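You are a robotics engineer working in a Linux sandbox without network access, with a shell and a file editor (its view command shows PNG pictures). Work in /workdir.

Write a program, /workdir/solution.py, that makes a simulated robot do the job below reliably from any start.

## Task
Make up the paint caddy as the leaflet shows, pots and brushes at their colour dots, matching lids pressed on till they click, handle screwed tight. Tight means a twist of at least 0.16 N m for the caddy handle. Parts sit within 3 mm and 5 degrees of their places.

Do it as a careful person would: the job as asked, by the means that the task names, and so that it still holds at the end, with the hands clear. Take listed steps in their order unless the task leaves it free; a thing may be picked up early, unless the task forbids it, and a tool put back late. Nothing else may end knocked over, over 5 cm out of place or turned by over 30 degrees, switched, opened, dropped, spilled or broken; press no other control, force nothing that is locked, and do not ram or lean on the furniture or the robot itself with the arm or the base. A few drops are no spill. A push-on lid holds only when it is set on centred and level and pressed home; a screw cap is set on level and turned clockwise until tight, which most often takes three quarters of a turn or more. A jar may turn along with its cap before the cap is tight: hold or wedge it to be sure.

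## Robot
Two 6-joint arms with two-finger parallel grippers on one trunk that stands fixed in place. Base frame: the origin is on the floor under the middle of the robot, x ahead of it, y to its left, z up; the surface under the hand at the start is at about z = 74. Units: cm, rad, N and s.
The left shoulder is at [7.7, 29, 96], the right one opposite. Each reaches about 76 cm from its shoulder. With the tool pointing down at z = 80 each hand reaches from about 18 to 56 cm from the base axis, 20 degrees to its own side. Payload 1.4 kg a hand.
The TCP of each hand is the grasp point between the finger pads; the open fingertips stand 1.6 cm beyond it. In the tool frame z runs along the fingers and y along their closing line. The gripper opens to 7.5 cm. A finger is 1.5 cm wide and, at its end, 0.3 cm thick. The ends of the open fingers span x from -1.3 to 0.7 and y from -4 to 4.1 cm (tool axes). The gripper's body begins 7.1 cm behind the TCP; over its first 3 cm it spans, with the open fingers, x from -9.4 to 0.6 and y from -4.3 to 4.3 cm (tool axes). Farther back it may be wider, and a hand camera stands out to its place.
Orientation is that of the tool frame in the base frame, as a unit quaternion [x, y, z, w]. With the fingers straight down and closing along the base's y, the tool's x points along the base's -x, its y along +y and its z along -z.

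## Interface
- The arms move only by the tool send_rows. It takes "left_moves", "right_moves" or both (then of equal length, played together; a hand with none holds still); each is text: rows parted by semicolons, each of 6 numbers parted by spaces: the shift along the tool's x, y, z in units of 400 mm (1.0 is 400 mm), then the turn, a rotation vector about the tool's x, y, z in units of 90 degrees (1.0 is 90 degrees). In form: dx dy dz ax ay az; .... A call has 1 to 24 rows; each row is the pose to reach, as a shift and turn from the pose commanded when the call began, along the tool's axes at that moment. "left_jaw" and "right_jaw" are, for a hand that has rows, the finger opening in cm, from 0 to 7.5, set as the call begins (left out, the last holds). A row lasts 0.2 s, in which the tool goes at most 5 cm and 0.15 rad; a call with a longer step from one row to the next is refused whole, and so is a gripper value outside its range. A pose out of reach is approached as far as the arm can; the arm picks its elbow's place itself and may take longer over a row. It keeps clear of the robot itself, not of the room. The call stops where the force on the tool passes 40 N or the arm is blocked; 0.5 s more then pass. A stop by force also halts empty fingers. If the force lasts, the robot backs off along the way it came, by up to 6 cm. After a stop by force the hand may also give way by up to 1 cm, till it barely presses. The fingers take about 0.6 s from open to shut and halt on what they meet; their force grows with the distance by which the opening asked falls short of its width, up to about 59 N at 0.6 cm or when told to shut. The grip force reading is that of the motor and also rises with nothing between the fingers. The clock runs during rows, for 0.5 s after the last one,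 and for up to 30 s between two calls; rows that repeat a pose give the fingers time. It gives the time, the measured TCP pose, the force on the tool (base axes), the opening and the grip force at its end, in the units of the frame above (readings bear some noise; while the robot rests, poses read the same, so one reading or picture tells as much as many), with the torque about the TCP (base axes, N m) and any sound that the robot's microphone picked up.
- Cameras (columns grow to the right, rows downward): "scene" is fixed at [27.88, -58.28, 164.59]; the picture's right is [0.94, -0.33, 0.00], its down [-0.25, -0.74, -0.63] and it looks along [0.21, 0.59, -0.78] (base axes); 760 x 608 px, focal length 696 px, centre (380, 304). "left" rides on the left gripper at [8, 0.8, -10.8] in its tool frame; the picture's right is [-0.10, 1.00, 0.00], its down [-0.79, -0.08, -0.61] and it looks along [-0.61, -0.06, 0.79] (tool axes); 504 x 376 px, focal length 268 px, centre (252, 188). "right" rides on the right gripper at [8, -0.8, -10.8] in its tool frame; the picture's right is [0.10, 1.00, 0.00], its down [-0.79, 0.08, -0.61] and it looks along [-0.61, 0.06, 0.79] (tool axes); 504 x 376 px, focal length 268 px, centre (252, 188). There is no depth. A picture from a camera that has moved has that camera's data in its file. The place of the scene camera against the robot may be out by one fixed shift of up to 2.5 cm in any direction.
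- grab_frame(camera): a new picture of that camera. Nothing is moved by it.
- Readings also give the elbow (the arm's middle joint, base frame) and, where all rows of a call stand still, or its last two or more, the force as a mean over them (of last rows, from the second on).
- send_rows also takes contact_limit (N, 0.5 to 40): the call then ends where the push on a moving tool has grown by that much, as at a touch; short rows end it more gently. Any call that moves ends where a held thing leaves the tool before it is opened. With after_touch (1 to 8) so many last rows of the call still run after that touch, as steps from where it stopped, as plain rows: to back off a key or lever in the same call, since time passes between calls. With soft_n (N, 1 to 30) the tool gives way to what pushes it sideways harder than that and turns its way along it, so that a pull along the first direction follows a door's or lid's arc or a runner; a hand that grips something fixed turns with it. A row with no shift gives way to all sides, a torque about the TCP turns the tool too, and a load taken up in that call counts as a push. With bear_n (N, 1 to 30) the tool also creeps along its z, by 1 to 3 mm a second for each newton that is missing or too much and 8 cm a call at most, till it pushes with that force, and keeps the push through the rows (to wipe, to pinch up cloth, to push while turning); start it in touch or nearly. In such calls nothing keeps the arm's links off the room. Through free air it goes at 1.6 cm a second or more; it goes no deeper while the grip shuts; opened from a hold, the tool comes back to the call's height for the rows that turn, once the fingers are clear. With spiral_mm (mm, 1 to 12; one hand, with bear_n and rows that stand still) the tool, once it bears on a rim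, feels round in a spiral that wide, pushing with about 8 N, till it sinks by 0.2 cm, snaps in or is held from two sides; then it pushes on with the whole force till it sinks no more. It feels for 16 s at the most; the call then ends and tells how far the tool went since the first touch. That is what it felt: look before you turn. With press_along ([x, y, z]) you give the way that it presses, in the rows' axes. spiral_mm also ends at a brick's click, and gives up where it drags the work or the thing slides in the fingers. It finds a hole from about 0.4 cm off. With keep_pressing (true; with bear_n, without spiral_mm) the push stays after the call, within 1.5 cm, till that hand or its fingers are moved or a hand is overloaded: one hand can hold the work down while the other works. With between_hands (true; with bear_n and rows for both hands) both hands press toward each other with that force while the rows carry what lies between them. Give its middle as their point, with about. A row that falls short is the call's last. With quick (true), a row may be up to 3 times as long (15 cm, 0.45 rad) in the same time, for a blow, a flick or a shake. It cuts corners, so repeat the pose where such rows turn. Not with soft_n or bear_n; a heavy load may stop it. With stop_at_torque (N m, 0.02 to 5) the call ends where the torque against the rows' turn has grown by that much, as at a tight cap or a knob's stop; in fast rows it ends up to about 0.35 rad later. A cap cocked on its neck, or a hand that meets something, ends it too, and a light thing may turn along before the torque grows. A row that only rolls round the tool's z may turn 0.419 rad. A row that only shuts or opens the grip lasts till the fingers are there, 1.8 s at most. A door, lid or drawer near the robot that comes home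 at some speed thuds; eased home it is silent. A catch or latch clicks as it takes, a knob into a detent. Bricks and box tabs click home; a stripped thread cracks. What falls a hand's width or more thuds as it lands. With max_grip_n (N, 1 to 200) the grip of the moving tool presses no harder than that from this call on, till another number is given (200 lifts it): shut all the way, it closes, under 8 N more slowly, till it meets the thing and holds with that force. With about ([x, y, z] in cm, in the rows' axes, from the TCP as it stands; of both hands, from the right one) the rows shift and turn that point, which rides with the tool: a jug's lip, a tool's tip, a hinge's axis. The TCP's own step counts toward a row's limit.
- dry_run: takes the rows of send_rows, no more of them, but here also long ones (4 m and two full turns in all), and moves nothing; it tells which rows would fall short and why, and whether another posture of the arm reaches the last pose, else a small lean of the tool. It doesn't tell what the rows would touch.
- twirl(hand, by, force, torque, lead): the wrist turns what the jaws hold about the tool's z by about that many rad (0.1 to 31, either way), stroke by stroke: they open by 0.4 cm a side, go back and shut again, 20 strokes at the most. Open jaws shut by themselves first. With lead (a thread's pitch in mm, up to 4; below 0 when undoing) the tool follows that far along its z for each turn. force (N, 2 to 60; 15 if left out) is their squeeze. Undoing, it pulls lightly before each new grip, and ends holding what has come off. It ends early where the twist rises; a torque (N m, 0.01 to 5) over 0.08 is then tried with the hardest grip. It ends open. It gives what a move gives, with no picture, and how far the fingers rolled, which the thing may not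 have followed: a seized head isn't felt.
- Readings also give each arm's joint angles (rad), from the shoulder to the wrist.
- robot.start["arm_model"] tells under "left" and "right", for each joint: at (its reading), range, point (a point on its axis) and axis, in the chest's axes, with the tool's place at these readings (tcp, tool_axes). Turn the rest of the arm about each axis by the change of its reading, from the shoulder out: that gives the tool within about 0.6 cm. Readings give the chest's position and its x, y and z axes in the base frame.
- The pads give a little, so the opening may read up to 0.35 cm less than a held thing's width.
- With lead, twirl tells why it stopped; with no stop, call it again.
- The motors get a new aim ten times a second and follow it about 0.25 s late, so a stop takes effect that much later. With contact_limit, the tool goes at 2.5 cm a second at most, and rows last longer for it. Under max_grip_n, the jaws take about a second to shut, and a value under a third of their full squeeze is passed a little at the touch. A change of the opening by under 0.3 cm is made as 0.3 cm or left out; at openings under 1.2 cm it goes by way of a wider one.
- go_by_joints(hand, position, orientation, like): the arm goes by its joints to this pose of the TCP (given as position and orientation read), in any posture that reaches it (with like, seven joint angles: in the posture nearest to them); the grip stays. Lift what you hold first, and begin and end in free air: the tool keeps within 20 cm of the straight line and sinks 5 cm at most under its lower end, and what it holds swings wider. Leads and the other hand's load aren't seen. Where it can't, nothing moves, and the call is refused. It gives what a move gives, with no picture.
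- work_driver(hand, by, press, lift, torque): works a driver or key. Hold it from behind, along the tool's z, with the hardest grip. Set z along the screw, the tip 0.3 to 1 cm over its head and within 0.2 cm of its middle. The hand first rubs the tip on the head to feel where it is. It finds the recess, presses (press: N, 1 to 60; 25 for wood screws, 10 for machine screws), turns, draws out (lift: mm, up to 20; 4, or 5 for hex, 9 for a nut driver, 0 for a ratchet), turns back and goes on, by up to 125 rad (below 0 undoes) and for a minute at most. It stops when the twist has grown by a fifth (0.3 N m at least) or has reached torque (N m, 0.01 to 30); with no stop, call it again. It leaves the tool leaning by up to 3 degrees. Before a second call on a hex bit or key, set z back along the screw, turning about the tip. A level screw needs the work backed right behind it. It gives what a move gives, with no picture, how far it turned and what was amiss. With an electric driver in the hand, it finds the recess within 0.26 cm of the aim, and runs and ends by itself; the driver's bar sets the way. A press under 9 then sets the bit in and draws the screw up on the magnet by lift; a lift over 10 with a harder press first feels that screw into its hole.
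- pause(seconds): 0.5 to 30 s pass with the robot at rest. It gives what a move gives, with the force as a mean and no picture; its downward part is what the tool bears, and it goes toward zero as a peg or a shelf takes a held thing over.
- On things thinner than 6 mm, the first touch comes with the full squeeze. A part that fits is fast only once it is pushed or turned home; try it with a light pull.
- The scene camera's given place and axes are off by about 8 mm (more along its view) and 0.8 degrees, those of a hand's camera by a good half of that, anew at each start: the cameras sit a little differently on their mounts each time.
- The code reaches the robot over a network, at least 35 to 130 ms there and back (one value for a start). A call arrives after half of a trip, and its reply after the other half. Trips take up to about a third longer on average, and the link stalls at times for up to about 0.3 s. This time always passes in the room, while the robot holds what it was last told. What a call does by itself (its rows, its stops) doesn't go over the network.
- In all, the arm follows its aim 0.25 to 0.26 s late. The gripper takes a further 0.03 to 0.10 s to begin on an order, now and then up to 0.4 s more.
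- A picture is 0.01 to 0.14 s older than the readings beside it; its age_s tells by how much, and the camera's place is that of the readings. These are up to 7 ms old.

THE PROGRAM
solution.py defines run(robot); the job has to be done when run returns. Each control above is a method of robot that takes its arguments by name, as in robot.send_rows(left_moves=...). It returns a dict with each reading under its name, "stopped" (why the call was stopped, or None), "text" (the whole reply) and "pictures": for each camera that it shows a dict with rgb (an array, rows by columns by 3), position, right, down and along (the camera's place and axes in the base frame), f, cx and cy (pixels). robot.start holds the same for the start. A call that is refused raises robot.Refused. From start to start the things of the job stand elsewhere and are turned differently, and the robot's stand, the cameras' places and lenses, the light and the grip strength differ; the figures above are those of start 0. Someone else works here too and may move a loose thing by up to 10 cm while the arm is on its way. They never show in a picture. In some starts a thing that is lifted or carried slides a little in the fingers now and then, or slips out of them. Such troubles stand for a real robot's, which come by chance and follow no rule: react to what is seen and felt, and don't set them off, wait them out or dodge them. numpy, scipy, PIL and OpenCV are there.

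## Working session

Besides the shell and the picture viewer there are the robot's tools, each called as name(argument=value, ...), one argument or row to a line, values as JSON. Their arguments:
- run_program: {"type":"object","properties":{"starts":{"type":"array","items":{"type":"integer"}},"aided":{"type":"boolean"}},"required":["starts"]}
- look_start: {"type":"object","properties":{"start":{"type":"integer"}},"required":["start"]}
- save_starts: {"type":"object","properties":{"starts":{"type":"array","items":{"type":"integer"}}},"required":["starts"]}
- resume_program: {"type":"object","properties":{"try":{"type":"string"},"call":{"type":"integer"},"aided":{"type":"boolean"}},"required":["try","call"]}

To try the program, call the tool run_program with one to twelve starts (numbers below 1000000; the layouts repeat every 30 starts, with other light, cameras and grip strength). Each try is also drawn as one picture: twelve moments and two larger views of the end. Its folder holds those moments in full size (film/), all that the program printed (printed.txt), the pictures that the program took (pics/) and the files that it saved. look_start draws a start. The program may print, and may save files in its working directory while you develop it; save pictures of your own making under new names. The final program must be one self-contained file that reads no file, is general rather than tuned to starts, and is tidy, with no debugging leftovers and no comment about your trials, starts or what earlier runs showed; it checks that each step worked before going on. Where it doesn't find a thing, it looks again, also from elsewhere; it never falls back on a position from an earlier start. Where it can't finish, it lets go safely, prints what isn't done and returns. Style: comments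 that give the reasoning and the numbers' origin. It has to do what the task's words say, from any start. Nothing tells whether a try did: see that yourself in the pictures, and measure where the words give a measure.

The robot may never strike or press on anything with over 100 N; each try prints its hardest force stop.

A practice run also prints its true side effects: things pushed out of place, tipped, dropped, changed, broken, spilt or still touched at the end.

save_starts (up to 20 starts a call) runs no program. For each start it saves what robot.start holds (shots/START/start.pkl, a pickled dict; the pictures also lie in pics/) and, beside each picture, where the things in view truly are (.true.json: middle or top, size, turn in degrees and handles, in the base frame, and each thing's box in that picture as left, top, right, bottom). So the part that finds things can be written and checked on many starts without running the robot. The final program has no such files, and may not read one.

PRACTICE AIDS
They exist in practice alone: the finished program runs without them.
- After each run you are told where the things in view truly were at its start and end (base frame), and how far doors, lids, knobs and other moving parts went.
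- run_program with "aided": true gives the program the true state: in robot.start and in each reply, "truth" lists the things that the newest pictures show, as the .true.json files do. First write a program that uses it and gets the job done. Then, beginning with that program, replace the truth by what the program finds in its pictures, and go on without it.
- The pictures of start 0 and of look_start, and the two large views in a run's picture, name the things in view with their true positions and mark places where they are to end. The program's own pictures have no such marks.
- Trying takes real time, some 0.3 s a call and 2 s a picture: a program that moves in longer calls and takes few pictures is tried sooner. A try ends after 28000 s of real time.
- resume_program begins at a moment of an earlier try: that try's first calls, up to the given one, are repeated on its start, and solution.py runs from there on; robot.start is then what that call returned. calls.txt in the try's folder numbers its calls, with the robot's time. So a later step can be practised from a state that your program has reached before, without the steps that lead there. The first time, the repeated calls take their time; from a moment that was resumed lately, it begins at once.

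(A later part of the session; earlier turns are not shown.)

```bash
cd /workdir/dev; cat src/45_things* src/47_find*
```

```text
# ---------------------------------------------------------------- the loose things

SILHOUETTE, RIM, FADED = range(3)


class Shape:
    """A body of revolution: convex parts, each a list of (radius, height over the middle) in cm."""

    def __init__(self, parts, rim=None, plain=None, glossy=False):
        self.parts, self.rim = parts, rim  # `rim` is a circle on top that shows as an edge inside the outline
        self.glossy = glossy
        self.plain = len(parts) if plain is None else plain  # how many parts are round enough to be fitted
        self.clouds = [np.vstack([ring(r, 48) + h * UP for r, h in part]) for part in parts]
        self.radius, self.half = np.vstack(parts).max(0)

    def above(self, height):
        """What shows of it when it stands in a hole up to that height."""
        radii, heights = np.transpose(self.parts[0])
        first = [(np.interp(height, heights, radii), height)] + [point for point in self.parts[0] if point[1] > height]
        return Shape([first] + self.parts[1:], self.rim, self.plain, self.glossy)

    def edges(self, view, p, R):
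        """Points on its edges, their normals in the picture and their sorts: SILHOUETTE, RIM or FADED."""
        polygons, found = [], []
        for cloud in self.clouds:
            P = p + cloud @ R.T
            uv = view.project(P)
            order = cv2.convexHull(uv.astype(np.float32), returnPoints=False)[:, 0]
            side = np.roll(uv[order], -1, 0) - uv[order]
            polygons.append((P[order], uv[order], unit(np.c_[side[:, 1], -side[:, 0]]), np.cumsum(norm(side, axis=1))))
        for i, (P, _, normals, length) in enumerate(polygons[:self.plain]):
            count = int(np.clip(length[-1] / 2.5, 20, 100))
            at = (np.arange(count) + 0.5) * length[-1] / count
            k = np.minimum(np.searchsorted(length, at), len(P) - 1)
            back = ((length[k] - at) / (np.diff(length, prepend=0)[k] + 1e-9))[:, None]
            points = P[k] * back + P[(k + 1) % len(P)] * (1 - back)
            uv, keep = view.project(points), np.ones(count, bool)
            for _, corners, outward, _ in polygons[:i] + polygons[i + 1:]:
                keep &= (uv @ outward.T - np.sum(corners * outward, 1)).max(1) > 0.3
            # Seen within 33 degrees of its axis, a glossy wall mirrors the ground and fades into it.
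            faded = (self.glossy and i == 0 and unit(view.p - p) @ R[:, 2] > 0.84) & ((points - p) @ R[:, 2] < 1)
            found.append((points[keep], normals[k][keep], np.where(faded, FADED, SILHOUETTE)[keep]))
        if self.rim:
            outward = ring(1, 40) @ R.T
            P = p + self.rim[0] * outward + self.rim[1] * R[:, 2]
            toward = unit(view.p - P)
            keep = (np.sum(toward * outward, 1) > 0.25 - 0.3 * self.glossy) & (toward @ R[:, 2] > 0.1)
            found.append((P[keep], view.normals(P, np.cross(R[:, 2], outward))[keep], np.full(keep.sum(), RIM)))
        return [np.concatenate(column) for column in zip(*found)]

    def outline(self, view, p, R):
        P, normals, sorts = self.edges(view, p, R)
        return P[sorts != FADED], normals[sorts != FADED], None


SHAPES = {
    'pot': Shape([[(1.58, -2.1), (1.79, -1.86), (1.79, 1.42)], [(1.61, 1.42), (1.61, 2.1)]], rim=(1.61, 2.1), glossy=True),
    'lid': Shape([[(1.94, -0.55), (1.96, 0.55)]], rim=(1.96, 0.55)),
    'beaker': Shape([[(2.5, -3.3), (2.5, 3.3)]], rim=(2.38, 3.3)),
    'handle': Shape([[(0.91, -5.35), (0.91, -3.4), (0.66, 0.67)], [(0.66, 0.67), (0.89, 2.88)],
                     [(0.89, 2.88), (1.56, 3.48), (1.56, 4.79), (1.11, 5.35)]]),
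    'brush': Shape([[(0.28, -8.4), (0.435, -8.1), (0.435, 1.2), (0.38, 3.6)], [(0.38, 3.6), (0.8, 6.3), (0.8, 8.4)]], plain=1),
}


SEAT = {'pot': 78.4, 'lid': 80.5, 'beaker': 79.6, 'brush': 84.0, 'handle': 83.75}  # heights of their middles when in place
SUNK = {'pot': SHAPES['pot'].above(0), 'beaker': SHAPES['beaker'].above(-1.2), 'brush': SHAPES['brush'].above(-5.4)}


def upright(axis):
    """Axes whose z lies along `axis`, by the shortest turn from upright."""
    side = np.cross(UP, axis)
    return turn(unit(side) * np.arctan2(norm(side), axis[2]))


class Thing:
    """A loose thing; p (its middle) and R (z along its axis, to its top) are None until it has been seen."""

    def __init__(self, kind, colour):
        self.kind, self.colour, self.shape = kind, colour, SHAPES[kind]
        self.name = '%s %s' % (colour, kind)
        self.size = np.hypot(self.shape.radius, self.shape.half)
        self.p = self.R = self.held = None
        self.lost = True  # p, if any, is only where it was last
        self.views = []  # the pictures that show it at p
        self.barren = []  # spots where it seemed to be and was not
        self.home, self.placed = None, False  # its place on the caddy's top, and whether it is there
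        self.fast = False  # a lid that has clicked, or the handle once it is tight

    def lying(self, count):
        """The height of its middle and its axes when it lies on its side, for so many directions."""
        rise = 0.065 if self.kind == 'handle' else 0  # it lies on its knob and its foot
        height = {'handle': 1.27, 'brush': 0.45}.get(self.kind, self.shape.radius)
        return [(height, upright(unit(axis + rise * UP))) for axis in ring(1, count)]

    def distance(self, P):
        along = (P - self.p) @ self.R[:, 2]
        across = np.sqrt(np.maximum(np.sum((P - self.p) ** 2, -1) - along ** 2, 0))
        least = np.inf
        for part in self.shape.parts[-2:] if self.kind == 'pot' else self.shape.parts:
            (_, low), (radius, high) = np.min(part, 0), np.max(part, 0)
            a, b = across - radius, np.abs(along - (low + high) / 2) - (high - low) / 2
            least = np.minimum(least, np.hypot(np.maximum(a, 0), np.maximum(b, 0)) + np.minimum(np.maximum(a, b), 0))
        return least

    def hulls(self):
        return [self.p + cloud[::3] @ self.R.T for cloud in self.shape.clouds]

    def balls(self, p, R):
        """Points on its surface as balls without radius, for a middle at p and axes R."""
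        heights = np.linspace(-self.shape.half, self.shape.half, int(self.shape.half) + 2)
        radii = np.interp(heights, *np.vstack(self.shape.parts).T[::-1])
        P = np.vstack([ring(r, 8 if r > 1 else 4) + h * UP for r, h in zip(radii, heights)])
        return np.c_[p + P @ R.T, np.zeros(len(P))]


# ---------------------------------------------------------------- finding things

# Hue (degrees) and saturation of the paints in opponent colours, once the table has been made grey.
HUES = {'red': (33, 0.6), 'orange': (53, 0.52), 'yellow': (78, 0.5), 'green': (165, 0.35), 'teal': (-147, 0.33),
        'blue': (-109, 0.52), 'purple': (-58, 0.27), 'brown': (41, 0.18)}
SURE = 0.35  # the least rating at which a thing counts as seen
WORK_BOX = np.array([[-34.0, -64], [22, 56]])  # the table before the leaflet, in the caddy's axes


class Tones:
    """A picture's colours freed from its cast and exposure: the mat has brightness 1 and the bare table 1.5."""

    def __init__(self, view, caddy):
        grid = np.stack(np.meshgrid(np.arange(-32, 18, 1.5), np.arange(-56, 46, 1.5), [MAT - DECK]), -1).reshape(-1, 3)
        P = caddy.p + grid @ caddy.R.T
        P = P[view.shows(view.project(P)) & (caddy.inside(P, DECK_BOX) < -1) & ((P - view.p) @ view.R[:, 2] > 2)]
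        ground = sample(view.rgb, view.project(P)) / np.where(caddy.ground(P) == TABLE, 1.5, 1)[:, None]
        ground = ground[(np.ptp(ground, axis=1) < 0.45 * ground.mean(1)) & (ground.mean(1) > 50)]
        grey = np.median(ground, 0) if len(ground) > 8 else np.full(3, 130.0)
        image = cv2.GaussianBlur(view.rgb, (0, 0), 0.8) / grey.astype(np.float32)
        opponent = image @ OPPONENT.T.astype(np.float32)
        light = image.mean(2)
        hue = deg(np.arctan2(opponent[..., 2], opponent[..., 1]))
        self.channels = np.array([light, hue, np.hypot(opponent[..., 1], opponent[..., 2]) / (1.73 * light + 0.02)], np.float16)
        dy, dx = np.gradient(opponent, axis=(0, 1))
        self.tensor = np.dstack([np.sum(dx * dx, 2), np.sum(dx * dy, 2), np.sum(dy * dy, 2)]).astype(np.float16)
        self.maps = {}

    def like(self, colour):
        """0 to 1 for each pixel: how well it has that colour."""
        if colour not in self.maps:
            def ramp(x, zero, one):
                return np.clip((x - zero) / (one - zero), 0, 1)
            light, hue, saturation = self.channels.astype(np.float32)
            if colour in HUES:
                like = ramp(np.abs((hue - HUES[colour][0] + 180) % 360 - 180), 16, 9) * ramp(saturation / HUES[colour][1], 0.35, 0.65)
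                if colour == 'orange':  # the caddy has nearly that hue, at a saturation of 0.25
                    like *= ramp(saturation, 0.3, 0.4)
                if colour == 'brown':
                    like *= ramp(saturation, 0.48, 0.38) * ramp(light, 0.95, 0.75)
            else:
                low, high = {'black': ((0, 0.05), (0.62, 0.5)), 'grey': ((0.2, 0.3), (1.4, 1.15)),
                             'white': ((1.1, 1.4), (9, 8)), 'shaded white': ((0.4, 0.8), (9, 8))}[colour]
                like = ramp(saturation, 0.2, 0.12) * ramp(light, *low) * ramp(light, *high)
            self.maps = dict(list(self.maps.items())[-1:] + [(colour, like)])  # only two are kept, to spare memory
        return self.maps[colour]

    def striking(self, colour):
        """What sets a thing of that colour off from its ground: the light of a white top, the dark of the beaker's mouth."""
        light = self.channels[0].astype(np.float32)
        if colour == 'white':
            return self.like(colour) * np.clip(light - 1, 0, 0.9) * 2
        return self.like(colour) * np.clip(4.5 - 5 * light, 0, 1) if colour == 'grey' else self.like(colour)

    def rate(self, view, colour, uv, normals, sorts):
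        """For outlines (any leading axes): the sum of each point's evidence, 0 to 1, and how many points are in view."""
        def pick(image, offset):
            at = np.rint(uv + offset * normals).astype(int)
            return image[np.clip(at[..., 1], 0, image.shape[0] - 1), np.clip(at[..., 0], 0, image.shape[1] - 1)]
        xx, xy, yy = np.moveaxis(pick(self.tensor, 0).astype(np.float32), -1, 0)
        across = xx * normals[:, 0] ** 2 + 2 * xy * normals[:, 0] * normals[:, 1] + yy * normals[:, 1] ** 2
        edge = np.sqrt(np.maximum(3 * across - 2 * (xx + yy), 0))  # nothing for an edge over 35 degrees askew
        like = self.like('shaded white' if colour == 'white' else colour)
        value = np.where(sorts == FADED, 0.55, edge / (edge + 0.012) * pick(like, -2.5))
        if colour not in ('white', 'grey'):  # these two are also the colours of the ground
            value = value * (1 - 0.7 * (sorts != RIM) * pick(like, 2.5))
        shown = view.shows(uv)
        return np.sum(value * shown, -1), shown.sum(-1)


class Finder:
    """Finds things by colour and outline in pictures whose cameras' places are known."""

    def __init__(self, caddy):
        self.caddy = caddy

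    def tones(self, view):
        if not hasattr(view, 'tones'):
            view.tones = Tones(view, self.caddy)
        return view.tones

    def spots(self, view, thing, near, radius):
        """Up to four points, at about the thing's height, where the picture has a blob of its colour and size."""
        cell, height = 0.35, {'brush': MAT + 7.5, 'beaker': MAT + 6}.get(thing.kind, MAT + thing.shape.half * 0.5)
        axis = np.arange(-radius - 8, radius + 8, cell)
        P = np.stack(np.meshgrid(near[0] + axis, near[1] + axis, [height]), -1)[:, :, 0]
        uv = view.project(P)
        shown = view.shows(uv) & ((P - view.p) @ view.R[:, 2] > 3)
        flat = sample(self.tones(view).striking(thing.colour), uv) * shown

        def mean(cm):
            return cv2.GaussianBlur(flat, (0, 0), cm / cell) / (cv2.GaussianBlur(shown.astype(np.float32), (0, 0), cm / cell) + 0.05)
        size = 1.8 if thing.kind in ('brush', 'handle') else 1.1
        blob = mean(size) - mean(2.2 * size)
        peak = (blob == ndimage.maximum_filter(blob, 9)) & (blob > 0.035) & shown & (norm(P[..., :2] - near[:2], axis=-1) < radius + 4)
        peak &= (self.caddy.inside(P, WORK_BOX) > 0) & (norm(P - view.p, axis=-1) < 55)
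        return P[peak][np.argsort(-blob[peak])[:4]]

    def stances(self, thing, view, spot):
        """The ways in which the thing may rest about that spot: middle and axes."""
        shape, ray = thing.shape, spot - view.p

        def rest(R, height, anchor=0.0):
            # `anchor` is the place along its axis of what the spot shows.
            point = spot
            for _ in range(2):
                point = view.p + ray * (self.caddy.ground(point) + height + anchor * R[2, 2] - view.p[2]) / ray[2]
            return point - anchor * R[:, 2], R
        anchor = {'beaker': 3.0, 'brush': -0.9}.get(thing.kind, 0)
        found = [rest(np.eye(3), shape.half, anchor)]
        p = found[0][0]
        if thing.kind in ('pot', 'lid', 'beaker') and -shape.radius - 2 < self.caddy.inside(p, MAT_BOX) < 1.5:
            # Half on the mat, it leans away from it by 13 to 28 degrees.
            away = min((self.caddy.mat[1] @ v for v in ring(1, 4)), key=lambda v: self.caddy.inside(p + v, MAT_BOX))
            found.append((view.p + ray * (MAT + shape.half - 0.3 - view.p[2]) / ray[2], upright(unit(UP + 0.36 * away))))
        if self.caddy.inside(p, DECK_BOX) > -2:
            found.append(rest(np.eye(3), SEAT[thing.kind] - DECK, anchor))
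        if thing.kind != 'lid':
            found += [rest(R, height, -2.4 * (thing.kind == 'brush')) for height, R in thing.lying({'handle': 24, 'brush': 36}.get(thing.kind, 12))]
        return found

    def shape(self, thing, p, R):
        """What shows of the thing at that pose: a brush can only stand in a hole."""
        standing = R[2, 2] > 0.95
        in_well = self.caddy.inside(p, DECK_BOX) > 0 and p[2] - thing.shape.half < DECK - 1
        return SUNK[thing.kind] if standing and (thing.kind == 'brush' or thing.kind in SUNK and in_well) else thing.shape

    def guesses(self, view, thing, spot):
        """The three stances whose outlines, shifted about the spot, suit the picture best."""
        scale = view.f / ((spot - view.p) @ view.R[:, 2])
        steps = np.linspace(-1, 1, 17) * np.clip(0.45 * thing.shape.half, 1.8, 2.4) * scale
        shifts = np.stack(np.meshgrid(steps, steps), -1).reshape(-1, 1, 2)
        found = []
        for p, R in self.stances(thing, view, spot):
            P, normals, sorts = self.shape(thing, p, R).edges(view, p, R)
            some = slice(None, None, len(P) // 30 + 1)
            value, count = self.tones(view).rate(view, thing.colour, view.project(P[some]) + shifts, normals[some], sorts[some])
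            value = value / (count + 0.15 * len(P[some]) + 1)
            ray = view.R @ np.r_[(view.project(p) + shifts[value.argmax(), 0] - view.centre) / view.f, 1]
            found.append((value.max() + 0.05 * (R[2, 2] > 0.8), view.p + ray * (p[2] - view.p[2]) / ray[2], R))
        return [f for f in sorted(found, key=lambda f: -f[0])[:3] if f[0] > 0.3]

    def rating(self, views, thing, p, R):
        """The evidence for the thing at that pose, 0 to 1; few points in view count as little evidence."""
        total, count, white = 0, 12, []
        for view in views:
            P, normals, sorts = self.shape(thing, p, R).edges(view, p, R)
            value, shown = self.tones(view).rate(view, thing.colour, view.project(P), normals, sorts)
            total, count = total + value, count + shown
            crown = view.project(p + ring(0.7, 6) + UP * (thing.shape.half if R[2, 2] > 0.7 else thing.shape.radius))
            white += list(sample(view.tones.like('white'), crown[view.shows(crown)]))
        # A white thing's walls are as grey as the mat; only what faces up is surely bright.
        return total / count * (np.mean(white or 0) if thing.colour == 'white' else 1)

    def seeing(self, views, p, things, most=5):
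        """The nearest views that show the point p, with the given things hidden where they stand before it."""
        views = [v for v in views if (p - v.p) @ v.R[:, 2] > 4 and v.shows(v.project(p + ring(1.5, 6) @ v.R.T)).sum() >= 2]
        views = sorted(views, key=lambda v: norm(p - v.p))[:most]
        deck = Box(self.caddy.p, self.caddy.R, (*DECK_BOX[0], MAT - DECK), (*DECK_BOX[1], 0)).hulls()
        for view in views:
            self.tones(view)
        return [v.covered([hull for t in things if norm((t.p - v.p)[:2]) < norm((p - v.p)[:2]) for hull in t.hulls()]
                          + (deck if self.behind_deck(v.p, p) else [])) for v in views]

    def behind_deck(self, eye, p):
        return self.caddy.inside(p, DECK_BOX) < 0 < self.caddy.inside(eye + (p - eye) * np.linspace(0, 1, 30)[:, None], DECK_BOX).max()

    def unsteady(self, thing, p, R):
        """1 if the thing could not stay like that at the mat's edge, else 0."""
        if thing.kind in ('brush', 'handle') or R[2, 2] < 0.7 or self.caddy.inside(p, DECK_BOX) > -2:
            return 0
        out = -self.caddy.inside(p, MAT_BOX)
        return int(0.5 < out < thing.shape.radius - 0.6 if R[2, 2] > 0.99 else not -0.3 < out < thing.shape.radius + 0.6)

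    def refine(self, views, thing, p, R, others, loose=1.0):
        """Fits the thing from that pose on: its score, middle and axes. What stands level on the ground stays so."""
        seeing = self.seeing(views, p, others)
        tilt, sink = (0.5, 0.15) if R[2, 2] > 0.999 else (5, 0.25)
        fit = align(seeing, self.shape(thing, p, R).outline, p, R, spread((loose, loose, sink), (tilt, tilt, 12)), (7, 5, 3, 2))
        # The share of edges found within a pixel tells stances apart more sharply than the rating does.
        score = self.rating(seeing, thing, fit.p, fit.R) * (0.65 + 0.5 * fit.matched / (fit.visible + 1))
        return score + 0.04 * (R[2, 2] > 0.999) - 0.12 * self.unsteady(thing, fit.p, fit.R), fit.p, fit.R

    def candidates(self, views, thing, near, radius, others):
        """The best pose that the thing may have at each of up to four spots within `radius` of `near`."""
        guesses = []
        for view in views:
            self.tones(view)
            view = view.covered([hull for t in others for hull in t.hulls()])
            guesses += [guess for spot in self.spots(view, thing, near, radius) for guess in self.guesses(view, thing, spot)]
        groups = []
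        for _, p, R in sorted(guesses, key=lambda guess: -guess[0]):
            group = next((group for group in groups if norm(p - group[0][0]) < 3.5), None)
            if group is None:
                groups.append([(p, R)])
            elif len(group) < 5 and not any(norm(p - q) < 0.6 and R[:, 2] @ axes[:, 2] > 0.97 for q, axes in group):
                group.append((p, R))
        found = []
        for group in groups[:4]:
            best = max((self.refine(views, thing, p, R, others) for p, R in group), key=lambda fit: fit[0])
            _, p, R = best
            rivals = [(p, upright(R[:, 2] * [-1, -1, 1]))] if R[2, 2] < 0.7 else []  # which end is its top?
            if thing.kind in ('pot', 'lid') and R[2, 2] < 0.99:
                rivals += [(np.r_[q[:2], self.caddy.ground(q) + thing.shape.half], np.eye(3)) for q in (p, p + R[:, 2] * thing.shape.half)]
            found.append(max([best] + [self.refine(views, thing, *rival, others) for rival in rivals], key=lambda fit: fit[0]))
        return [fit for fit in found if fit[0] > SURE and norm((fit[1] - near)[:2]) < radius and self.caddy.inside(fit[1], WORK_BOX) > 0
                and all(t.distance(fit[1]) > 0.15 for t in others) and all(norm(fit[1] - spot) > 1.5 for spot in thing.barren)]

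    def assign(self, views, wanted, near, radius, known, sure=SURE):
        """Gives the wanted things their poses and returns those that were not found."""
        known = list(known)
        # Paints first: they are the surest, and then hide what lies behind them.
        for colour in ('red', 'yellow', 'green', 'blue', 'orange', 'purple', 'teal', 'black', 'white', 'grey', 'brown'):
            group = [thing for thing in wanted if thing.colour == colour]
            options = [self.candidates(views, thing, near, radius, known) + [(sure, None, None)] for thing in group]
            # A pot and its lid look alike from above, so they are given their spots together.
            choices = [choice for choice in itertools.product(*options)
                       if all(a[1] is None or b[1] is None or norm((a[1] - b[1])[:2]) > 3 for a, b in itertools.combinations(choice, 2))]
            for thing, (rating, p, R) in zip(group, max(choices, key=lambda choice: sum(fit[0] for fit in choice))):
                if p is not None:
                    thing.p, thing.R, thing.lost, thing.views = p, R, False, self.seeing(views, p, known)
                    if DEBUG: print('  found', thing.name, '%.2f' % rating, self.caddy.local(p), R[:, 2]); thing.rating = rating
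                    known.append(thing)
        return [thing for thing in wanted if thing not in known]


PAINTS = ('red', 'yellow', 'white', 'black', 'green', 'blue')
BRUSHES = ('orange', 'purple', 'teal')
KIT = ([('pot', c) for c in PAINTS] + [('lid', c) for c in PAINTS] + [('brush', c) for c in BRUSHES]
       + [('beaker', 'grey'), ('handle', 'brown')])
```

```bash
cd /workdir/dev; cat src/50_plan* src/55_grasp*
```

```text
# ---------------------------------------------------------------- keeping clear

class Box:
    def __init__(self, p, R, low, high, ground=False):
        self.p, self.R, self.half = p + R @ (np.add(low, high) / 2), R, np.subtract(high, low) / 2
        self.size, self.ground = norm(self.half), ground

    def distance(self, P):
        d = np.abs((P - self.p) @ self.R) - self.half
        return norm(np.maximum(d, 0), axis=-1) + np.minimum(d.max(-1), 0)

    def hulls(self):
        return [self.p + (np.array(list(itertools.product((-1, 1), repeat=3))) * self.half) @ self.R.T]


class Ball:
    def __init__(self, p, size):
        self.p, self.size = p, size

    def distance(self, P):
        return norm(P - self.p, axis=-1) - self.size


def hand_balls(arm, gap, load=True):
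    """The hand and what it holds as balls (x, y, z, radius) in tool axes."""
    camera = arm.mount[0] - arm.mount[1][:, 2] * 1.3
    balls = [np.c_[finger(side, gap), np.zeros(len(FINGER))] for side in (-1, 1)] + [np.c_[PALM, np.zeros(len(PALM))]]
    balls.append([(-4.4, 0, -11, 3.3), (-4.4, 0, -15, 3.3), (-4.4, 0, -18, 3.5), (*camera, 1.7), (5, 0, -12.4, 1), (2, 0, -12.4, 1)])
    if load and arm.load:
        balls.append(arm.load.balls(*arm.load.held))
    return np.vstack(balls)


def hand_hulls(arm):
    """The fingers, the body and the camera of a hand as convex bodies."""
    p, R = arm.pose()
    body = [(x, y, z) for x in (0.6, -9.4) for y in (-4.3, 4.3) for z in (-4.7, -19)]
    camera = [(x, y, z) for x in (0, 10) for y in (-2.6, 2.6) for z in (-9.5, -14)]
    return [p + np.array(part) @ R.T for part in (finger(-1, arm.gap), finger(1, arm.gap), body, camera)]


def arm_balls(arm, q):
    """Wrist, forearm and elbow as middles and radii; the wrist's motor stands out 9 cm along its axis."""
    axes, points, _, _ = arm.chain(q)
    elbow, hinge, wrist, out = points[..., 2, :], points[..., 3, :], points[..., 4, :], -axes[..., 4, :]
    middles = [wrist + 3 * out, wrist + 7 * out, hinge] + [elbow + t * (hinge - elbow) for t in (0, 0.25, 0.5, 0.75)]
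    return np.stack(middles, -2), np.array([3.6, 3.6, 5, 6, 4.5, 4.5, 4.5])


def clearance(arm, q, balls, obstacles, reaching=0.0):
    """The least distance (cm) of hand and arm from the obstacles, for each row of readings q.

    When `reaching` for something, the fingertips count as that much farther from the ground than they are.
    """
    q = np.nan_to_num(q)
    p, R = arm.pose(q)
    middles, radii = arm_balls(arm, q)
    P = np.concatenate([p[..., None, :] + balls[:, :3] @ np.swapaxes(R, -1, -2), middles], -2)
    radii = np.r_[balls[:, 3], radii]
    grace = np.r_[reaching * (balls[:, 2] > -2), np.zeros(middles.shape[-2])]
    least = np.minimum((P[..., 2] - radii + grace).min(-1) - TABLE, 6)
    low, high = P.reshape(-1, 3).min(0), P.reshape(-1, 3).max(0)
    for obstacle in obstacles:
        if norm(obstacle.p - np.clip(obstacle.p, low, high)) < obstacle.size + 9:
            least = np.minimum(least, (obstacle.distance(P) - radii + grace * getattr(obstacle, 'ground', 0)).min(-1))
    return least


def between(a, b, count):
    return a[..., None, :] + (b - a)[..., None, :] * (np.arange(1, count + 1) / count)[:, None]


def route(arm, goal, obstacles, gap, wanted=2.0):
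    """Readings from the present posture to `goal`: straight in joint space where that is clear, else by two via points."""
    balls = hand_balls(arm, gap)
    start = arm.q
    ends = clearance(arm, np.array([start, goal]), balls, obstacles)

    def shortfall(corners):
        # Near its ends the way can't be clearer than they are; from there the room asked for grows with the distance.
        path = np.concatenate([between(a, b, count) for a, b, count in corners], -2)
        tcp = arm.pose(path)[0]
        asked = wanted
        for end, room in zip((start, goal), ends):
            asked = np.minimum(asked, room - 0.2 + 0.25 * norm(tcp - arm.pose(end)[0], axis=-1))
        return np.maximum(asked - clearance(arm, path, balls, obstacles), 0).max(-1)

    def rows(a, b):
        return between(a, b, int(max(norm(arm.pose(a)[0] - arm.pose(b)[0]) / 3, np.abs(b - a).max() / 0.11)) + 1)

    if shortfall([(start, goal, 2 * len(rows(start, goal)))]) <= 0:
        return rows(start, goal)
    random = np.random.default_rng(0)
    best = (np.inf,)
    for wide in (0.4, 0.8, 1.3, 2):
        vias = []
        for end, other in ((start, goal), (goal, start)):
            p, R = arm.pose(end + (other - end) * random.uniform(0, 0.4, (40, 1)) * random.integers(0, 2, (40, 1)))
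            back = unit(np.r_[(arm.kin.base - arm.pose(end)[0])[:2], 0])
            p = p + wide * (random.uniform(2, 14, (40, 1)) * UP + random.uniform(0, 8, (40, 1)) * back + random.normal(0, 1.5, (40, 3)))
            vias.append(arm.readings_for(p, R))
        a, b = (via[(arm.kin.margin(vias[0]) > 0.03) & (arm.kin.margin(vias[1]) > 0.03)] for via in vias)
        if len(a):
            short = shortfall([(start + 0 * a, a, 6), (a, b, 14), (b, goal + 0 * b, 6)])
            cost = 20 * short + norm(a - start, axis=1) + norm(b - a, axis=1) + norm(goal - b, axis=1)
            i = cost.argmin()
            if cost[i] < best[0]:
                best = cost[i], short[i], a[i], b[i]
            if best[1] <= 0:
                break
    if len(best) == 1 or best[1] > 0.6 * wanted:
        raise Trouble('no clear way for the %s arm' % arm.side)
    _, _, a, b = best
    return np.vstack([rows(start, a), rows(a, b), rows(b, goal)])


# ---------------------------------------------------------------- choosing grasps

# All things are round, so a grasp is just how far the fingers lean from the thing's axis (0: from its top, 90: from
# its side); from which side they come (the azimuth) is free, at picking and again at placing.
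LEANS = np.arange(-60, 241, 5)
AZIMUTHS = np.arange(0, 360, 10)
Grip = collections.namedtuple('Grip', 'pad height width force lean lift')
# The thing's axis passes through the point `pad` (tool axes) at `height` over its middle. Then its width (cm), the
# squeeze (N), the lean that suits it best and how far it is lifted at first (cm).
GRIPS = {
    'pot': Grip((0.1, 0, 0.8), 0.7, 3.6, 35, 20, 5),
    'lid': Grip((0.3, 0, 1.25), 0.03, 4.0, 30, 20, 4),
    'beaker': Grip((0.1, 0, 0.7), 1.9, 5.0, 25, 35, 5),
    'brush': Grip((0.1, 0, 0.7), 0.0, 0.9, 50, 65, 6),
    'handle': Grip((0.1, 0, 0.7), 4.1, 3.1, 45, 40, 4),
}
OPENING = 1.6  # how much wider than the thing the fingers come down


def in_hand(thing, lean):
    """The thing's middle and axes in tool axes, for any array of leans."""
    grip = GRIPS[thing.kind]
    R = np.swapaxes(aim(0, lean), -1, -2)
    return grip.pad - grip.height * R[..., 2], R


def way_out(R):
    """The direction in which the open hand comes and goes: half up, half along the fingers."""
    return unit(UP - R[..., 2])


def postures(arm, thing, p, R, held, obstacles, tilt=0, spare=1):
    """The cost of holding the thing at p and R, for each way `held` in the hand and each azimuth; infinite where it can't be.

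    It also has to be possible to come and go, to lift the thing, and to lean it toward the hand by `tilt` degrees.
    Plans keep some room to `spare`, since the thing never lies in the fingers quite as planned.
    """
    grip = GRIPS[thing.kind]
    spun, back = R @ rot('z', rad(AZIMUTHS)), np.swapaxes(held[1], -1, -2)[:, None]
    axes, tilted = spun @ back, spun @ rot('y', -rad(tilt)) @ back
    tcp = p - apply(axes, held[0][:, None])
    # Not from below, and closing about level.
    possible = (axes[..., 2, 2] < 0.25 - 0.15 * spare) & (np.abs(axes[..., 2, 1]) < 0.7 - 0.15 * spare)
    tcp, axes, tilted = tcp[possible], axes[possible], tilted[possible]
    q = arm.readings_for(np.stack([tcp, tcp + 2 * way_out(axes), tcp + 5 * way_out(axes), tcp + grip.lift * UP, tcp + 2.5 * UP]),
                         np.stack([axes] * 4 + [tilted]))
    margin = arm.kin.margin(q).min(0)
    room, good = np.zeros(len(tcp)), margin > 0.015 + 0.035 * spare
    if good.any():
        room[good] = clearance(arm, q[:, good], hand_balls(arm, grip.width + OPENING, False), obstacles, 1.1).min(0)
    cost = np.full(possible.shape, np.inf)
    # The arm's model is best near the middle of the wrist's range, and a level closing line slips least.
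    cost[possible] = np.where(good & (room > 0.5 * spare - 0.1), 3 * np.maximum(1 - margin / 0.22, 0) ** 2 + 4 * np.maximum(1 - room / 1.4, 0) ** 2
                              + (q[0, :, 4] / 0.9) ** 2 + (q[0, :, 5] / 2) ** 2 + (axes[:, 2, 1] / 0.4) ** 2, np.inf)
    return cost


Hop = collections.namedtuple('Hop', 'arm lean azimuth rest cost')  # `rest` is None if the thing goes straight to its place
REGRASP = 3.0  # the cost of setting a thing down on the way
TILTS = {'pot': 10, 'beaker': 10}  # degrees by which these lean as they enter their wells


def plan(arms, thing, goal, obstacles, rests, failures=0, aside=False):
    """The first hop of the cheapest way to the pose `goal`, or None; rests() gives the poses where it may be set down.

    After failures the costs are shuffled a little, so that another way is tried. With `aside` it must go to a rest first.
    """
    leans = np.array([lean for lean in LEANS if thing.balls(*in_hand(thing, lean))[:, 2].min() > -4.3])  # clear of the palm
    held = in_hand(thing, leans)
    liking = ((leans - GRIPS[thing.kind].lean) / 30) ** 2  # for the last hop, which has to be exact
    first = np.array([postures(arm, thing, thing.p, thing.R, held, obstacles) for arm in arms])
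    first += np.random.default_rng(failures).uniform(0, min(failures, 3), first.shape)
    if not np.isfinite(first).any():
        return None
    stops = [(thing.p, thing.R), goal]
    cost = [first.min(-1), [postures(arm, thing, *goal, held, obstacles, TILTS.get(thing.kind, 0)).min(-1) + liking for arm in arms]]
    for more in (None, rests)[aside:]:
        if more:
            stops += more()
            cost += [[postures(arm, thing, *stop, held, obstacles).min(-1) for arm in arms] for stop in stops[2:]]
        hops = (np.array(cost)[:, None] + np.array(cost)[None]).reshape(len(stops), len(stops), -1)
        places = np.array([stop[0] for stop in stops])
        steps = hops.min(-1) + REGRASP + 0.02 * norm(places[:, None] - places, axis=-1)
        left = np.where(np.arange(len(stops)) == 1, 0, np.inf)  # the cost from each stop to the goal
        for _ in range(3):
            left = np.minimum(left, (steps + left).min(1))
        total = steps[0] + left
        total[:1 + aside] = np.inf
        if total.min() < 2 * REGRASP + 1.5 or more and np.isfinite(total.min()):
            stop = total.argmin()
            side, i = np.unravel_index(hops[0, stop].argmin(), first.shape[:2])
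            if DEBUG: print(thing.name, 'plan %.1f' % total.min(), arms[side].side, leans[i], AZIMUTHS[first[side, i].argmin()], stop == 1 or (stops[stop][0].round(0), stops[stop][1][:, 2]))
            return Hop(arms[side], leans[i], AZIMUTHS[first[side, i].argmin()], None if stop == 1 else stops[stop], total.min())
    return None
```

```bash
cd /workdir/dev; cat src/70_bench*
```

```text
# ---------------------------------------------------------------- the work place

class Bench:
    """What is known of the work place, and the arms' ways through it."""

    def __init__(self, robot):
        self.robot = robot
        self.arms = {side: Arm(robot, side) for side in ('left', 'right')}
        self.things = {(kind, colour): Thing(kind, colour) for kind, colour in KIT}
        self.caddy = self.finder = None
        self.rack = []
        self.surveyed = False

    def other(self, arm):
        return self.arms['left' if arm.side == 'right' else 'right']

    # -- what is in the way

    def fixtures(self):
        # The robot's own shelf reaches to x = 15 and z = 91.
        found = [Box(np.zeros(3), np.eye(3), (-20, -45, 60), (16, 45, 92))]
        if self.caddy:
            caddy, (p, R) = self.caddy, self.caddy.mat
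            found.append(Box(caddy.p, caddy.R, (*DECK_BOX[0], -4), (*DECK_BOX[1], 0), ground=True))
            found.append(Box(p, R, (*MAT_BOX[0], -6), (*MAT_BOX[1], MAT - DECK), ground=True))
            found.append(Box(p, R, (22, -50, -4), (40, 50, 40)))  # the leaflet's stand behind the mat
            found += [Ball(caddy.at(STUD, DECK + 0.8), 0.5), Ball(p + R @ np.r_[PEG, MAT + 0.9 - DECK], 0.45)]
        if not self.surveyed:  # anything as tall as a brush may stand anywhere
            found.append(Box(np.zeros(3), np.eye(3), (18, -80, 60), (90, 80, MAT + 17)))
        return found + self.rack

    def standing(self, but=()):
        """The things that have been seen and are in no hand."""
        return [thing for thing in self.things.values() if thing.p is not None and thing.held is None and thing not in but]

    def known(self, but=()):
        return [thing for thing in self.standing(but) if not thing.lost]

    def loads(self):
        for arm in self.arms.values():
            if arm.load:
                arm.load.p, arm.load.R = arm.load_pose()
        return [arm.load for arm in self.arms.values() if arm.load]

    def other_arm(self, arm):
        other = self.other(arm)
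        p, R = other.pose()
        hand = [Ball(p + R @ b[:3], b[3]) for b in np.array([(-1, 0, -1, 4.5), (-4, 0, -8, 8), (-4, 0, -15, 5), (8, 0, -12, 3)])]
        return hand + [Ball(middle, radius + 1) for middle, radius in zip(*arm_balls(other, other.q))]

    def obstacles(self, arm):
        return self.other_arm(arm) + self.fixtures() + self.standing() + [load for load in self.loads() if load is not arm.load]

    def travel(self, arm, goal, jaw=None):
        arm.move(route(arm, goal, self.obstacles(arm), max(jaw or 0, arm.gap)), jaw=jaw)

    def park(self, arm):
        """Draws the arm back to its own side, clear of the other's work and of the table."""
        side = np.sign(arm.kin.base[1])
        goal = arm.kin.solve(arm.kin.base + [24, 16 * side, 5], aim(35 * side, 5))
        if np.abs(goal - arm.q).max() > 0.1:
            self.travel(arm, goal)

    # -- looking

    def viewpoint(self, arm, target, distance, slope, swing=0, roll=0, hiding=(), unlike=()):
        """Readings at which the camera sees `target` in the free half of its picture, from about that distance, that
        many degrees off the vertical and that far round from the line to the shoulder. Nothing `hiding` may stand in
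        the way, and the line of sight has to differ by 28 degrees from that of the views `unlike`."""
        radial = deg(np.arctan2(*(target - arm.kin.base)[1::-1]))
        grid = np.array(list(itertools.product(range(-60, 61, 15), range(-30, 41, 6), (-10, 0, 10), (0.85, 1, 1.15, 1.35, 1.6))))
        sight = unit(arm.mount[1] @ [0, -0.2, 1])  # 11 degrees above the picture's middle, as the fingers fill the bottom
        R = aim(radial + swing + grid[:, 0], slope - deg(np.arccos(sight[2])) + grid[:, 1], roll + grid[:, 2])
        q = arm.readings_for(target - R @ arm.mount[0] - (R @ sight) * distance * grid[:, 3:], R)
        cost = (grid[:, 0] / 30) ** 2 + (grid[:, 1] / 14) ** 2 + (grid[:, 2] / 15) ** 2 + (np.log(grid[:, 3]) / 0.22) ** 2
        rays = target - (R @ sight)[:, None] * np.arange(1.5, 0.8 * distance, 0.7)[:, None]
        open_view = np.min([o.distance(rays).min(1) for o in hiding] + [np.ones(len(q))], 0) > 0.4
        for view in unlike:
            open_view &= R @ sight @ unit(target - view.p) < np.cos(rad(28))
        order = [i for i in np.argsort(cost) if open_view[i] and arm.kin.margin(q[i]) >= 0.06]
        obstacles = self.obstacles(arm)
        for i in range(0, min(len(order), 400), 40):
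            some = q[order[i:i + 40]]
            clear = clearance(arm, some, hand_balls(arm, 7.5), obstacles) > 2.5
            if clear.any():
                return some[clear][0]
        raise Trouble('no place to look from')

    def look(self, arm, rough=False):
        """A picture; where it shows the caddy, it also refines the arm's model and tells if the caddy has been shifted."""
        view = arm.look()
        self.loads()
        for hull in hand_hulls(self.other(arm)):
            if ((hull - view.p) @ view.R[:, 2]).min() > 1:
                view.cover(hull)
        view.caddy = self.caddy
        if not self.caddy:
            return view
        free = view.covered([hull for thing in self.known() + self.loads() for hull in thing.hulls()])
        fit = self.caddy.measure(free, False)
        if fit.matched < (0.8 if rough else 0.6) * fit.visible and (rough or fit.visible > 120):
            fit = max(fit, self.caddy.measure(free, True), key=lambda fit: fit.matched)
        if DEBUG > 1 or DEBUG and fit.visible > 60 and fit.matched < .7 * fit.visible: print('  look', arm.side, fit.matched, fit.visible)
        if fit.matched > max(50, 0.6 * fit.visible):
            if not rough and fit.matched > 120:
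                self.follow_caddy(free, fit)
            arm.note(view, fit, self.caddy.p, self.caddy.R)
            arm.locate(view)
            # What the model still misses is the same for the caddy and the hand in this picture, and drops out.
            free.p, free.R = view.p, view.R
            view.caddy = copy.copy(self.caddy)
            view.caddy.p, view.caddy.R = align([free], self.caddy.outline, self.caddy.p, self.caddy.R,
                                               spread((0.25, 0.25, 0.15), (0.25, 0.25, 0.4)), (5, 3, 2, 2), 7)[:2]
        return view

    def follow_caddy(self, view, fit):
        """Takes the caddy, with all that is in it, to where it is seen, if that is farther off than the arm's model errs."""
        caddy = self.caddy
        level = align([view], caddy.outline, np.r_[fit.p[:2], DECK], rot('z', np.arctan2(fit.R[1, 0], fit.R[0, 0])),
                      spread((2, 2, 0.1), (0.2, 0.2, 5)), (7, 4, 3, 2, 2), 7)
        shift = norm((level.p + Caddy.corners() @ level.R.T - caddy.p - Caddy.corners() @ caddy.R.T)[:, :2], axis=1).max()
        if DEBUG and shift > .5: print('  caddy shift %.2f' % shift, level.p - caddy.p, level.matched, fit.matched, fit.visible)
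        if shift > 1.0 and level.matched > 0.9 * fit.matched:
            caddy.p, caddy.R = np.r_[level.p[:2], DECK], rot('z', np.arctan2(level.R[1, 0], level.R[0, 0]))
            for thing in self.things.values():
                if thing.placed:
                    self.seat(thing)
            if self.surveyed:
                raise Trouble('the caddy has been shifted by %.0f cm' % shift)

    def seat(self, thing):
        thing.p, thing.R = self.caddy.at(thing.home, SEAT[thing.kind]), np.eye(3)
        thing.placed, thing.lost, thing.views = True, False, []

    # -- the first look round

    def find_caddy(self):
        """Looks for the caddy from the scene camera and, if an arm is in the way, from the hands."""
        left, right = self.arms.values()
        for arm, y in ((None, 0), (left, 15), (right, -10), (left, 35), (right, -30)):
            if arm:
                self.park(self.other(arm))
                self.travel(arm, self.viewpoint(arm, np.array([50, y, DECK]), 42, 35))
            view = arm.look() if arm else View(self.robot.grab_frame(camera='scene')['pictures']['scene'])
            score, xy, heading = Caddy.search(view, (50, 0), 45, rad(np.arange(-180, 180, 6)))
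            fit = Caddy(xy, heading).measure(view, True)
            if score > 0.4 and fit.matched > max(200, 0.7 * fit.visible):
                ray = fit.p - view.p
                self.caddy = Caddy((view.p + ray * (DECK - view.p[2]) / ray[2])[:2], np.arctan2(fit.R[1, 0], fit.R[0, 0]))
                self.finder = Finder(self.caddy)
                return
        raise Trouble('the caddy is not to be seen')

    def calibrate(self, arm):
        """Looks at the caddy in postures that differ in every joint, with the fingers at several openings."""
        self.park(self.other(arm))
        middle = self.caddy.at(DECK_BOX.mean(0))
        views = []
        for distance, slope, swing, roll, jaw in ((40, 35, 0, 0, 7.5), (36, 30, 40, 15, 3.5), (34, 55, 20, -20, 0.0),
                                                  (36, 35, -40, -10, 5.5), (42, 60, -15, 20, 1.5), (32, 45, 0, 0, 0.0)):
            self.travel(arm, self.viewpoint(arm, middle, distance, slope, swing, roll), jaw)
            views.append(self.look(arm, rough=True))
            if len(views) in (1, 4, 6):
                arm.fit_fingers(views)
        if len(arm.sightings) < 4:
            raise Trouble('the %s hand does not see the caddy well enough' % arm.side)
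        return views

    def peek(self, arm, target, distance, slope, swing, jaw=0, **wishes):
        """A list with one picture of `target`, or with none if the hand can't get there."""
        try:
            goal = self.viewpoint(arm, target, distance, slope, swing, **wishes)
            path = route(arm, goal, self.obstacles(arm), max(jaw, arm.gap))
        except Trouble:
            return []
        arm.move(path, jaw=jaw)
        return [self.look(arm)]

    def scan(self, arm):
        """Pictures of the arm's half of the table, each part of it from two directions at least."""
        self.park(self.other(arm))
        side, (p, R) = np.sign(arm.kin.base[1]), self.caddy.mat
        return [view for x, y, slope, swing in ((-20, 12, 15, 0), (-22, 34, 15, 0), (-6, 40, 30, -25), (10, 34, 42, 20), (10, 22, 42, -25), (-6, 22, 25, 25))
                for view in self.peek(arm, p + R @ (x, side * y - 4, MAT - DECK), 34, slope, side * swing)]

    def read_dots(self, views):
        """Gives each pot, lid and brush the well or hole whose dot has its colour."""
        for kinds, colours, places, dots in ((('pot', 'lid'), PAINTS, WELLS, WELL_DOTS), (('brush',), BRUSHES, HOLES, HOLE_DOTS)):
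            P = np.array([self.caddy.at(dot) for dot in dots])
            votes = sum(np.array([sample(self.finder.tones(view).like(colour), view.project(P)) for colour in colours])
                        * view.shows(view.project(P)) for view in views)
            if DEBUG: print('dots', linear_sum_assignment(-votes)[1], votes[linear_sum_assignment(-votes)])
            for colour, i in zip(colours, linear_sum_assignment(-votes)[1]):
                for kind in kinds:
                    self.things[kind, colour].home = places[i]
        self.things['beaker', 'grey'].home, self.things['handle', 'brown'].home = BEAKER_WELL, STUD

    def find_rack(self):
        """The brushes' rack, a block of 12 by 3 by 3 cm, lies along the row of those that stand in it."""
        feet = np.array([t.p for t in self.known() if t.kind == 'brush' and t.R[2, 2] > 0.9 and not t.placed])
        if len(feet) == 3 or len(feet) == 2 and not self.rack:
            along = max((b - a for a, b in itertools.combinations(feet, 2)), key=norm)
            half = 6 if len(feet) == 3 else 8
            self.rack = [Box(np.r_[feet.mean(0)[:2], MAT], rot('z', np.arctan2(along[1], along[0])), (-half, -1.5, 0), (half, 1.5, 3))]

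    def survey(self):
        self.find_caddy()
        views = [view for side in ('right', 'left') for step in (self.calibrate, self.scan) for view in step(self.arms[side])]
        for view in views:
            view.arm.locate(view)
        self.read_dots(views)
        missing = self.finder.assign(views, list(self.things.values()), self.caddy.p, 80, [])
        if missing:
            self.finder.assign(self.scan(self.arms['left']) + self.scan(self.arms['right']), missing, self.caddy.p, 80, self.known())
        self.find_rack()
        self.surveyed = True

    # -- keeping track

    def search(self, thing):
        """Finds a thing that is not where it was: first round that place, then all over the table."""
        if DEBUG: print('search', thing.name)
        views, near = [], self.caddy.p if thing.p is None else np.r_[thing.p[:2], self.caddy.ground(thing.p)]
        arms = sorted(self.arms.values(), key=lambda arm: norm(arm.kin.base - near))
        thing.p = thing.R = None
        for arm in arms:
            self.park(self.other(arm))
            for distance, slope, swing in ((32, 30, -25), (32, 45, 25), (40, 15, 0)):
                views += self.peek(arm, near, distance, slope, swing)
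                if len(views) > 1 and not self.finder.assign(views, [thing], near, 22, self.known(), 0.55):
                    return self.find_rack()
            views += self.scan(arm)
            if not self.finder.assign(views, [thing], self.caddy.p, 80, self.known(), 0.5 if arm is arms[0] else SURE):
                return self.find_rack()
        raise Trouble('the %s is not to be seen' % thing.name)

    def review(self, view, target):
        """Marks the things near `target` that should plainly show in this picture and do not."""
        for thing in self.known([target]):
            if not thing.placed and norm(thing.p - target.p) < 16:
                others = self.known([thing])
                for seeing in self.finder.seeing([view], thing.p, others):
                    if seeing.shows(seeing.project(thing.shape.outline(seeing, thing.p, thing.R)[0])).mean() > 0.8:
                        score = self.finder.refine([view], thing, thing.p, thing.R, others, 0.4)[0]
                        thing.lost = score < 0.25
                        if DEBUG and score < .45: print('  review', thing.name, '%.2f' % score)

    def confirm(self, view, thing):
        """Fits the thing in a close picture. False if it is gone, or lies so differently that the grasp has to be chosen anew."""
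        finder, others, before = self.finder, self.known([thing]), (thing.p, thing.R)
        score, p, R = max((finder.refine([view], thing, thing.p + shift, thing.R, others, 0.5) for shift in np.vstack([0 * UP, ring(0.7, 4)])),
                          key=lambda fit: fit[0])
        if DEBUG: print('  confirm %.2f' % score, p - thing.p, deg(rotvec(R @ thing.R.T)))
        if score < 0.3:
            thing.lost = True
            finder.assign([view], [thing], thing.p, 13, others, 0.6)
            return False
        # One picture from near by, with the earlier ones from other sides, tells best how it stands.
        views = [view] + thing.views[:3]
        same = finder.refine(views, thing, p, R, others, 0.3)[0] + 0.04
        for rival, q, axes in finder.candidates(views, thing, p, 2, others):
            if rival > same and axes[:, 2] @ R[:, 2] < 0.98:
                if DEBUG: print('  rival %.2f %.2f' % (rival, same), q - p, axes[:, 2])
                _, p, R = finder.refine([view], thing, q, axes, others, 0.4)
                same = rival
        axis = R[:, 2] @ before[1]
        thing.p, thing.R, thing.views = p, before[1] @ upright(axis), views  # the grasp's azimuth counts from the old axes
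        return norm(p - before[0]) < 0.8 and axis[2] > np.cos(rad(10))
```

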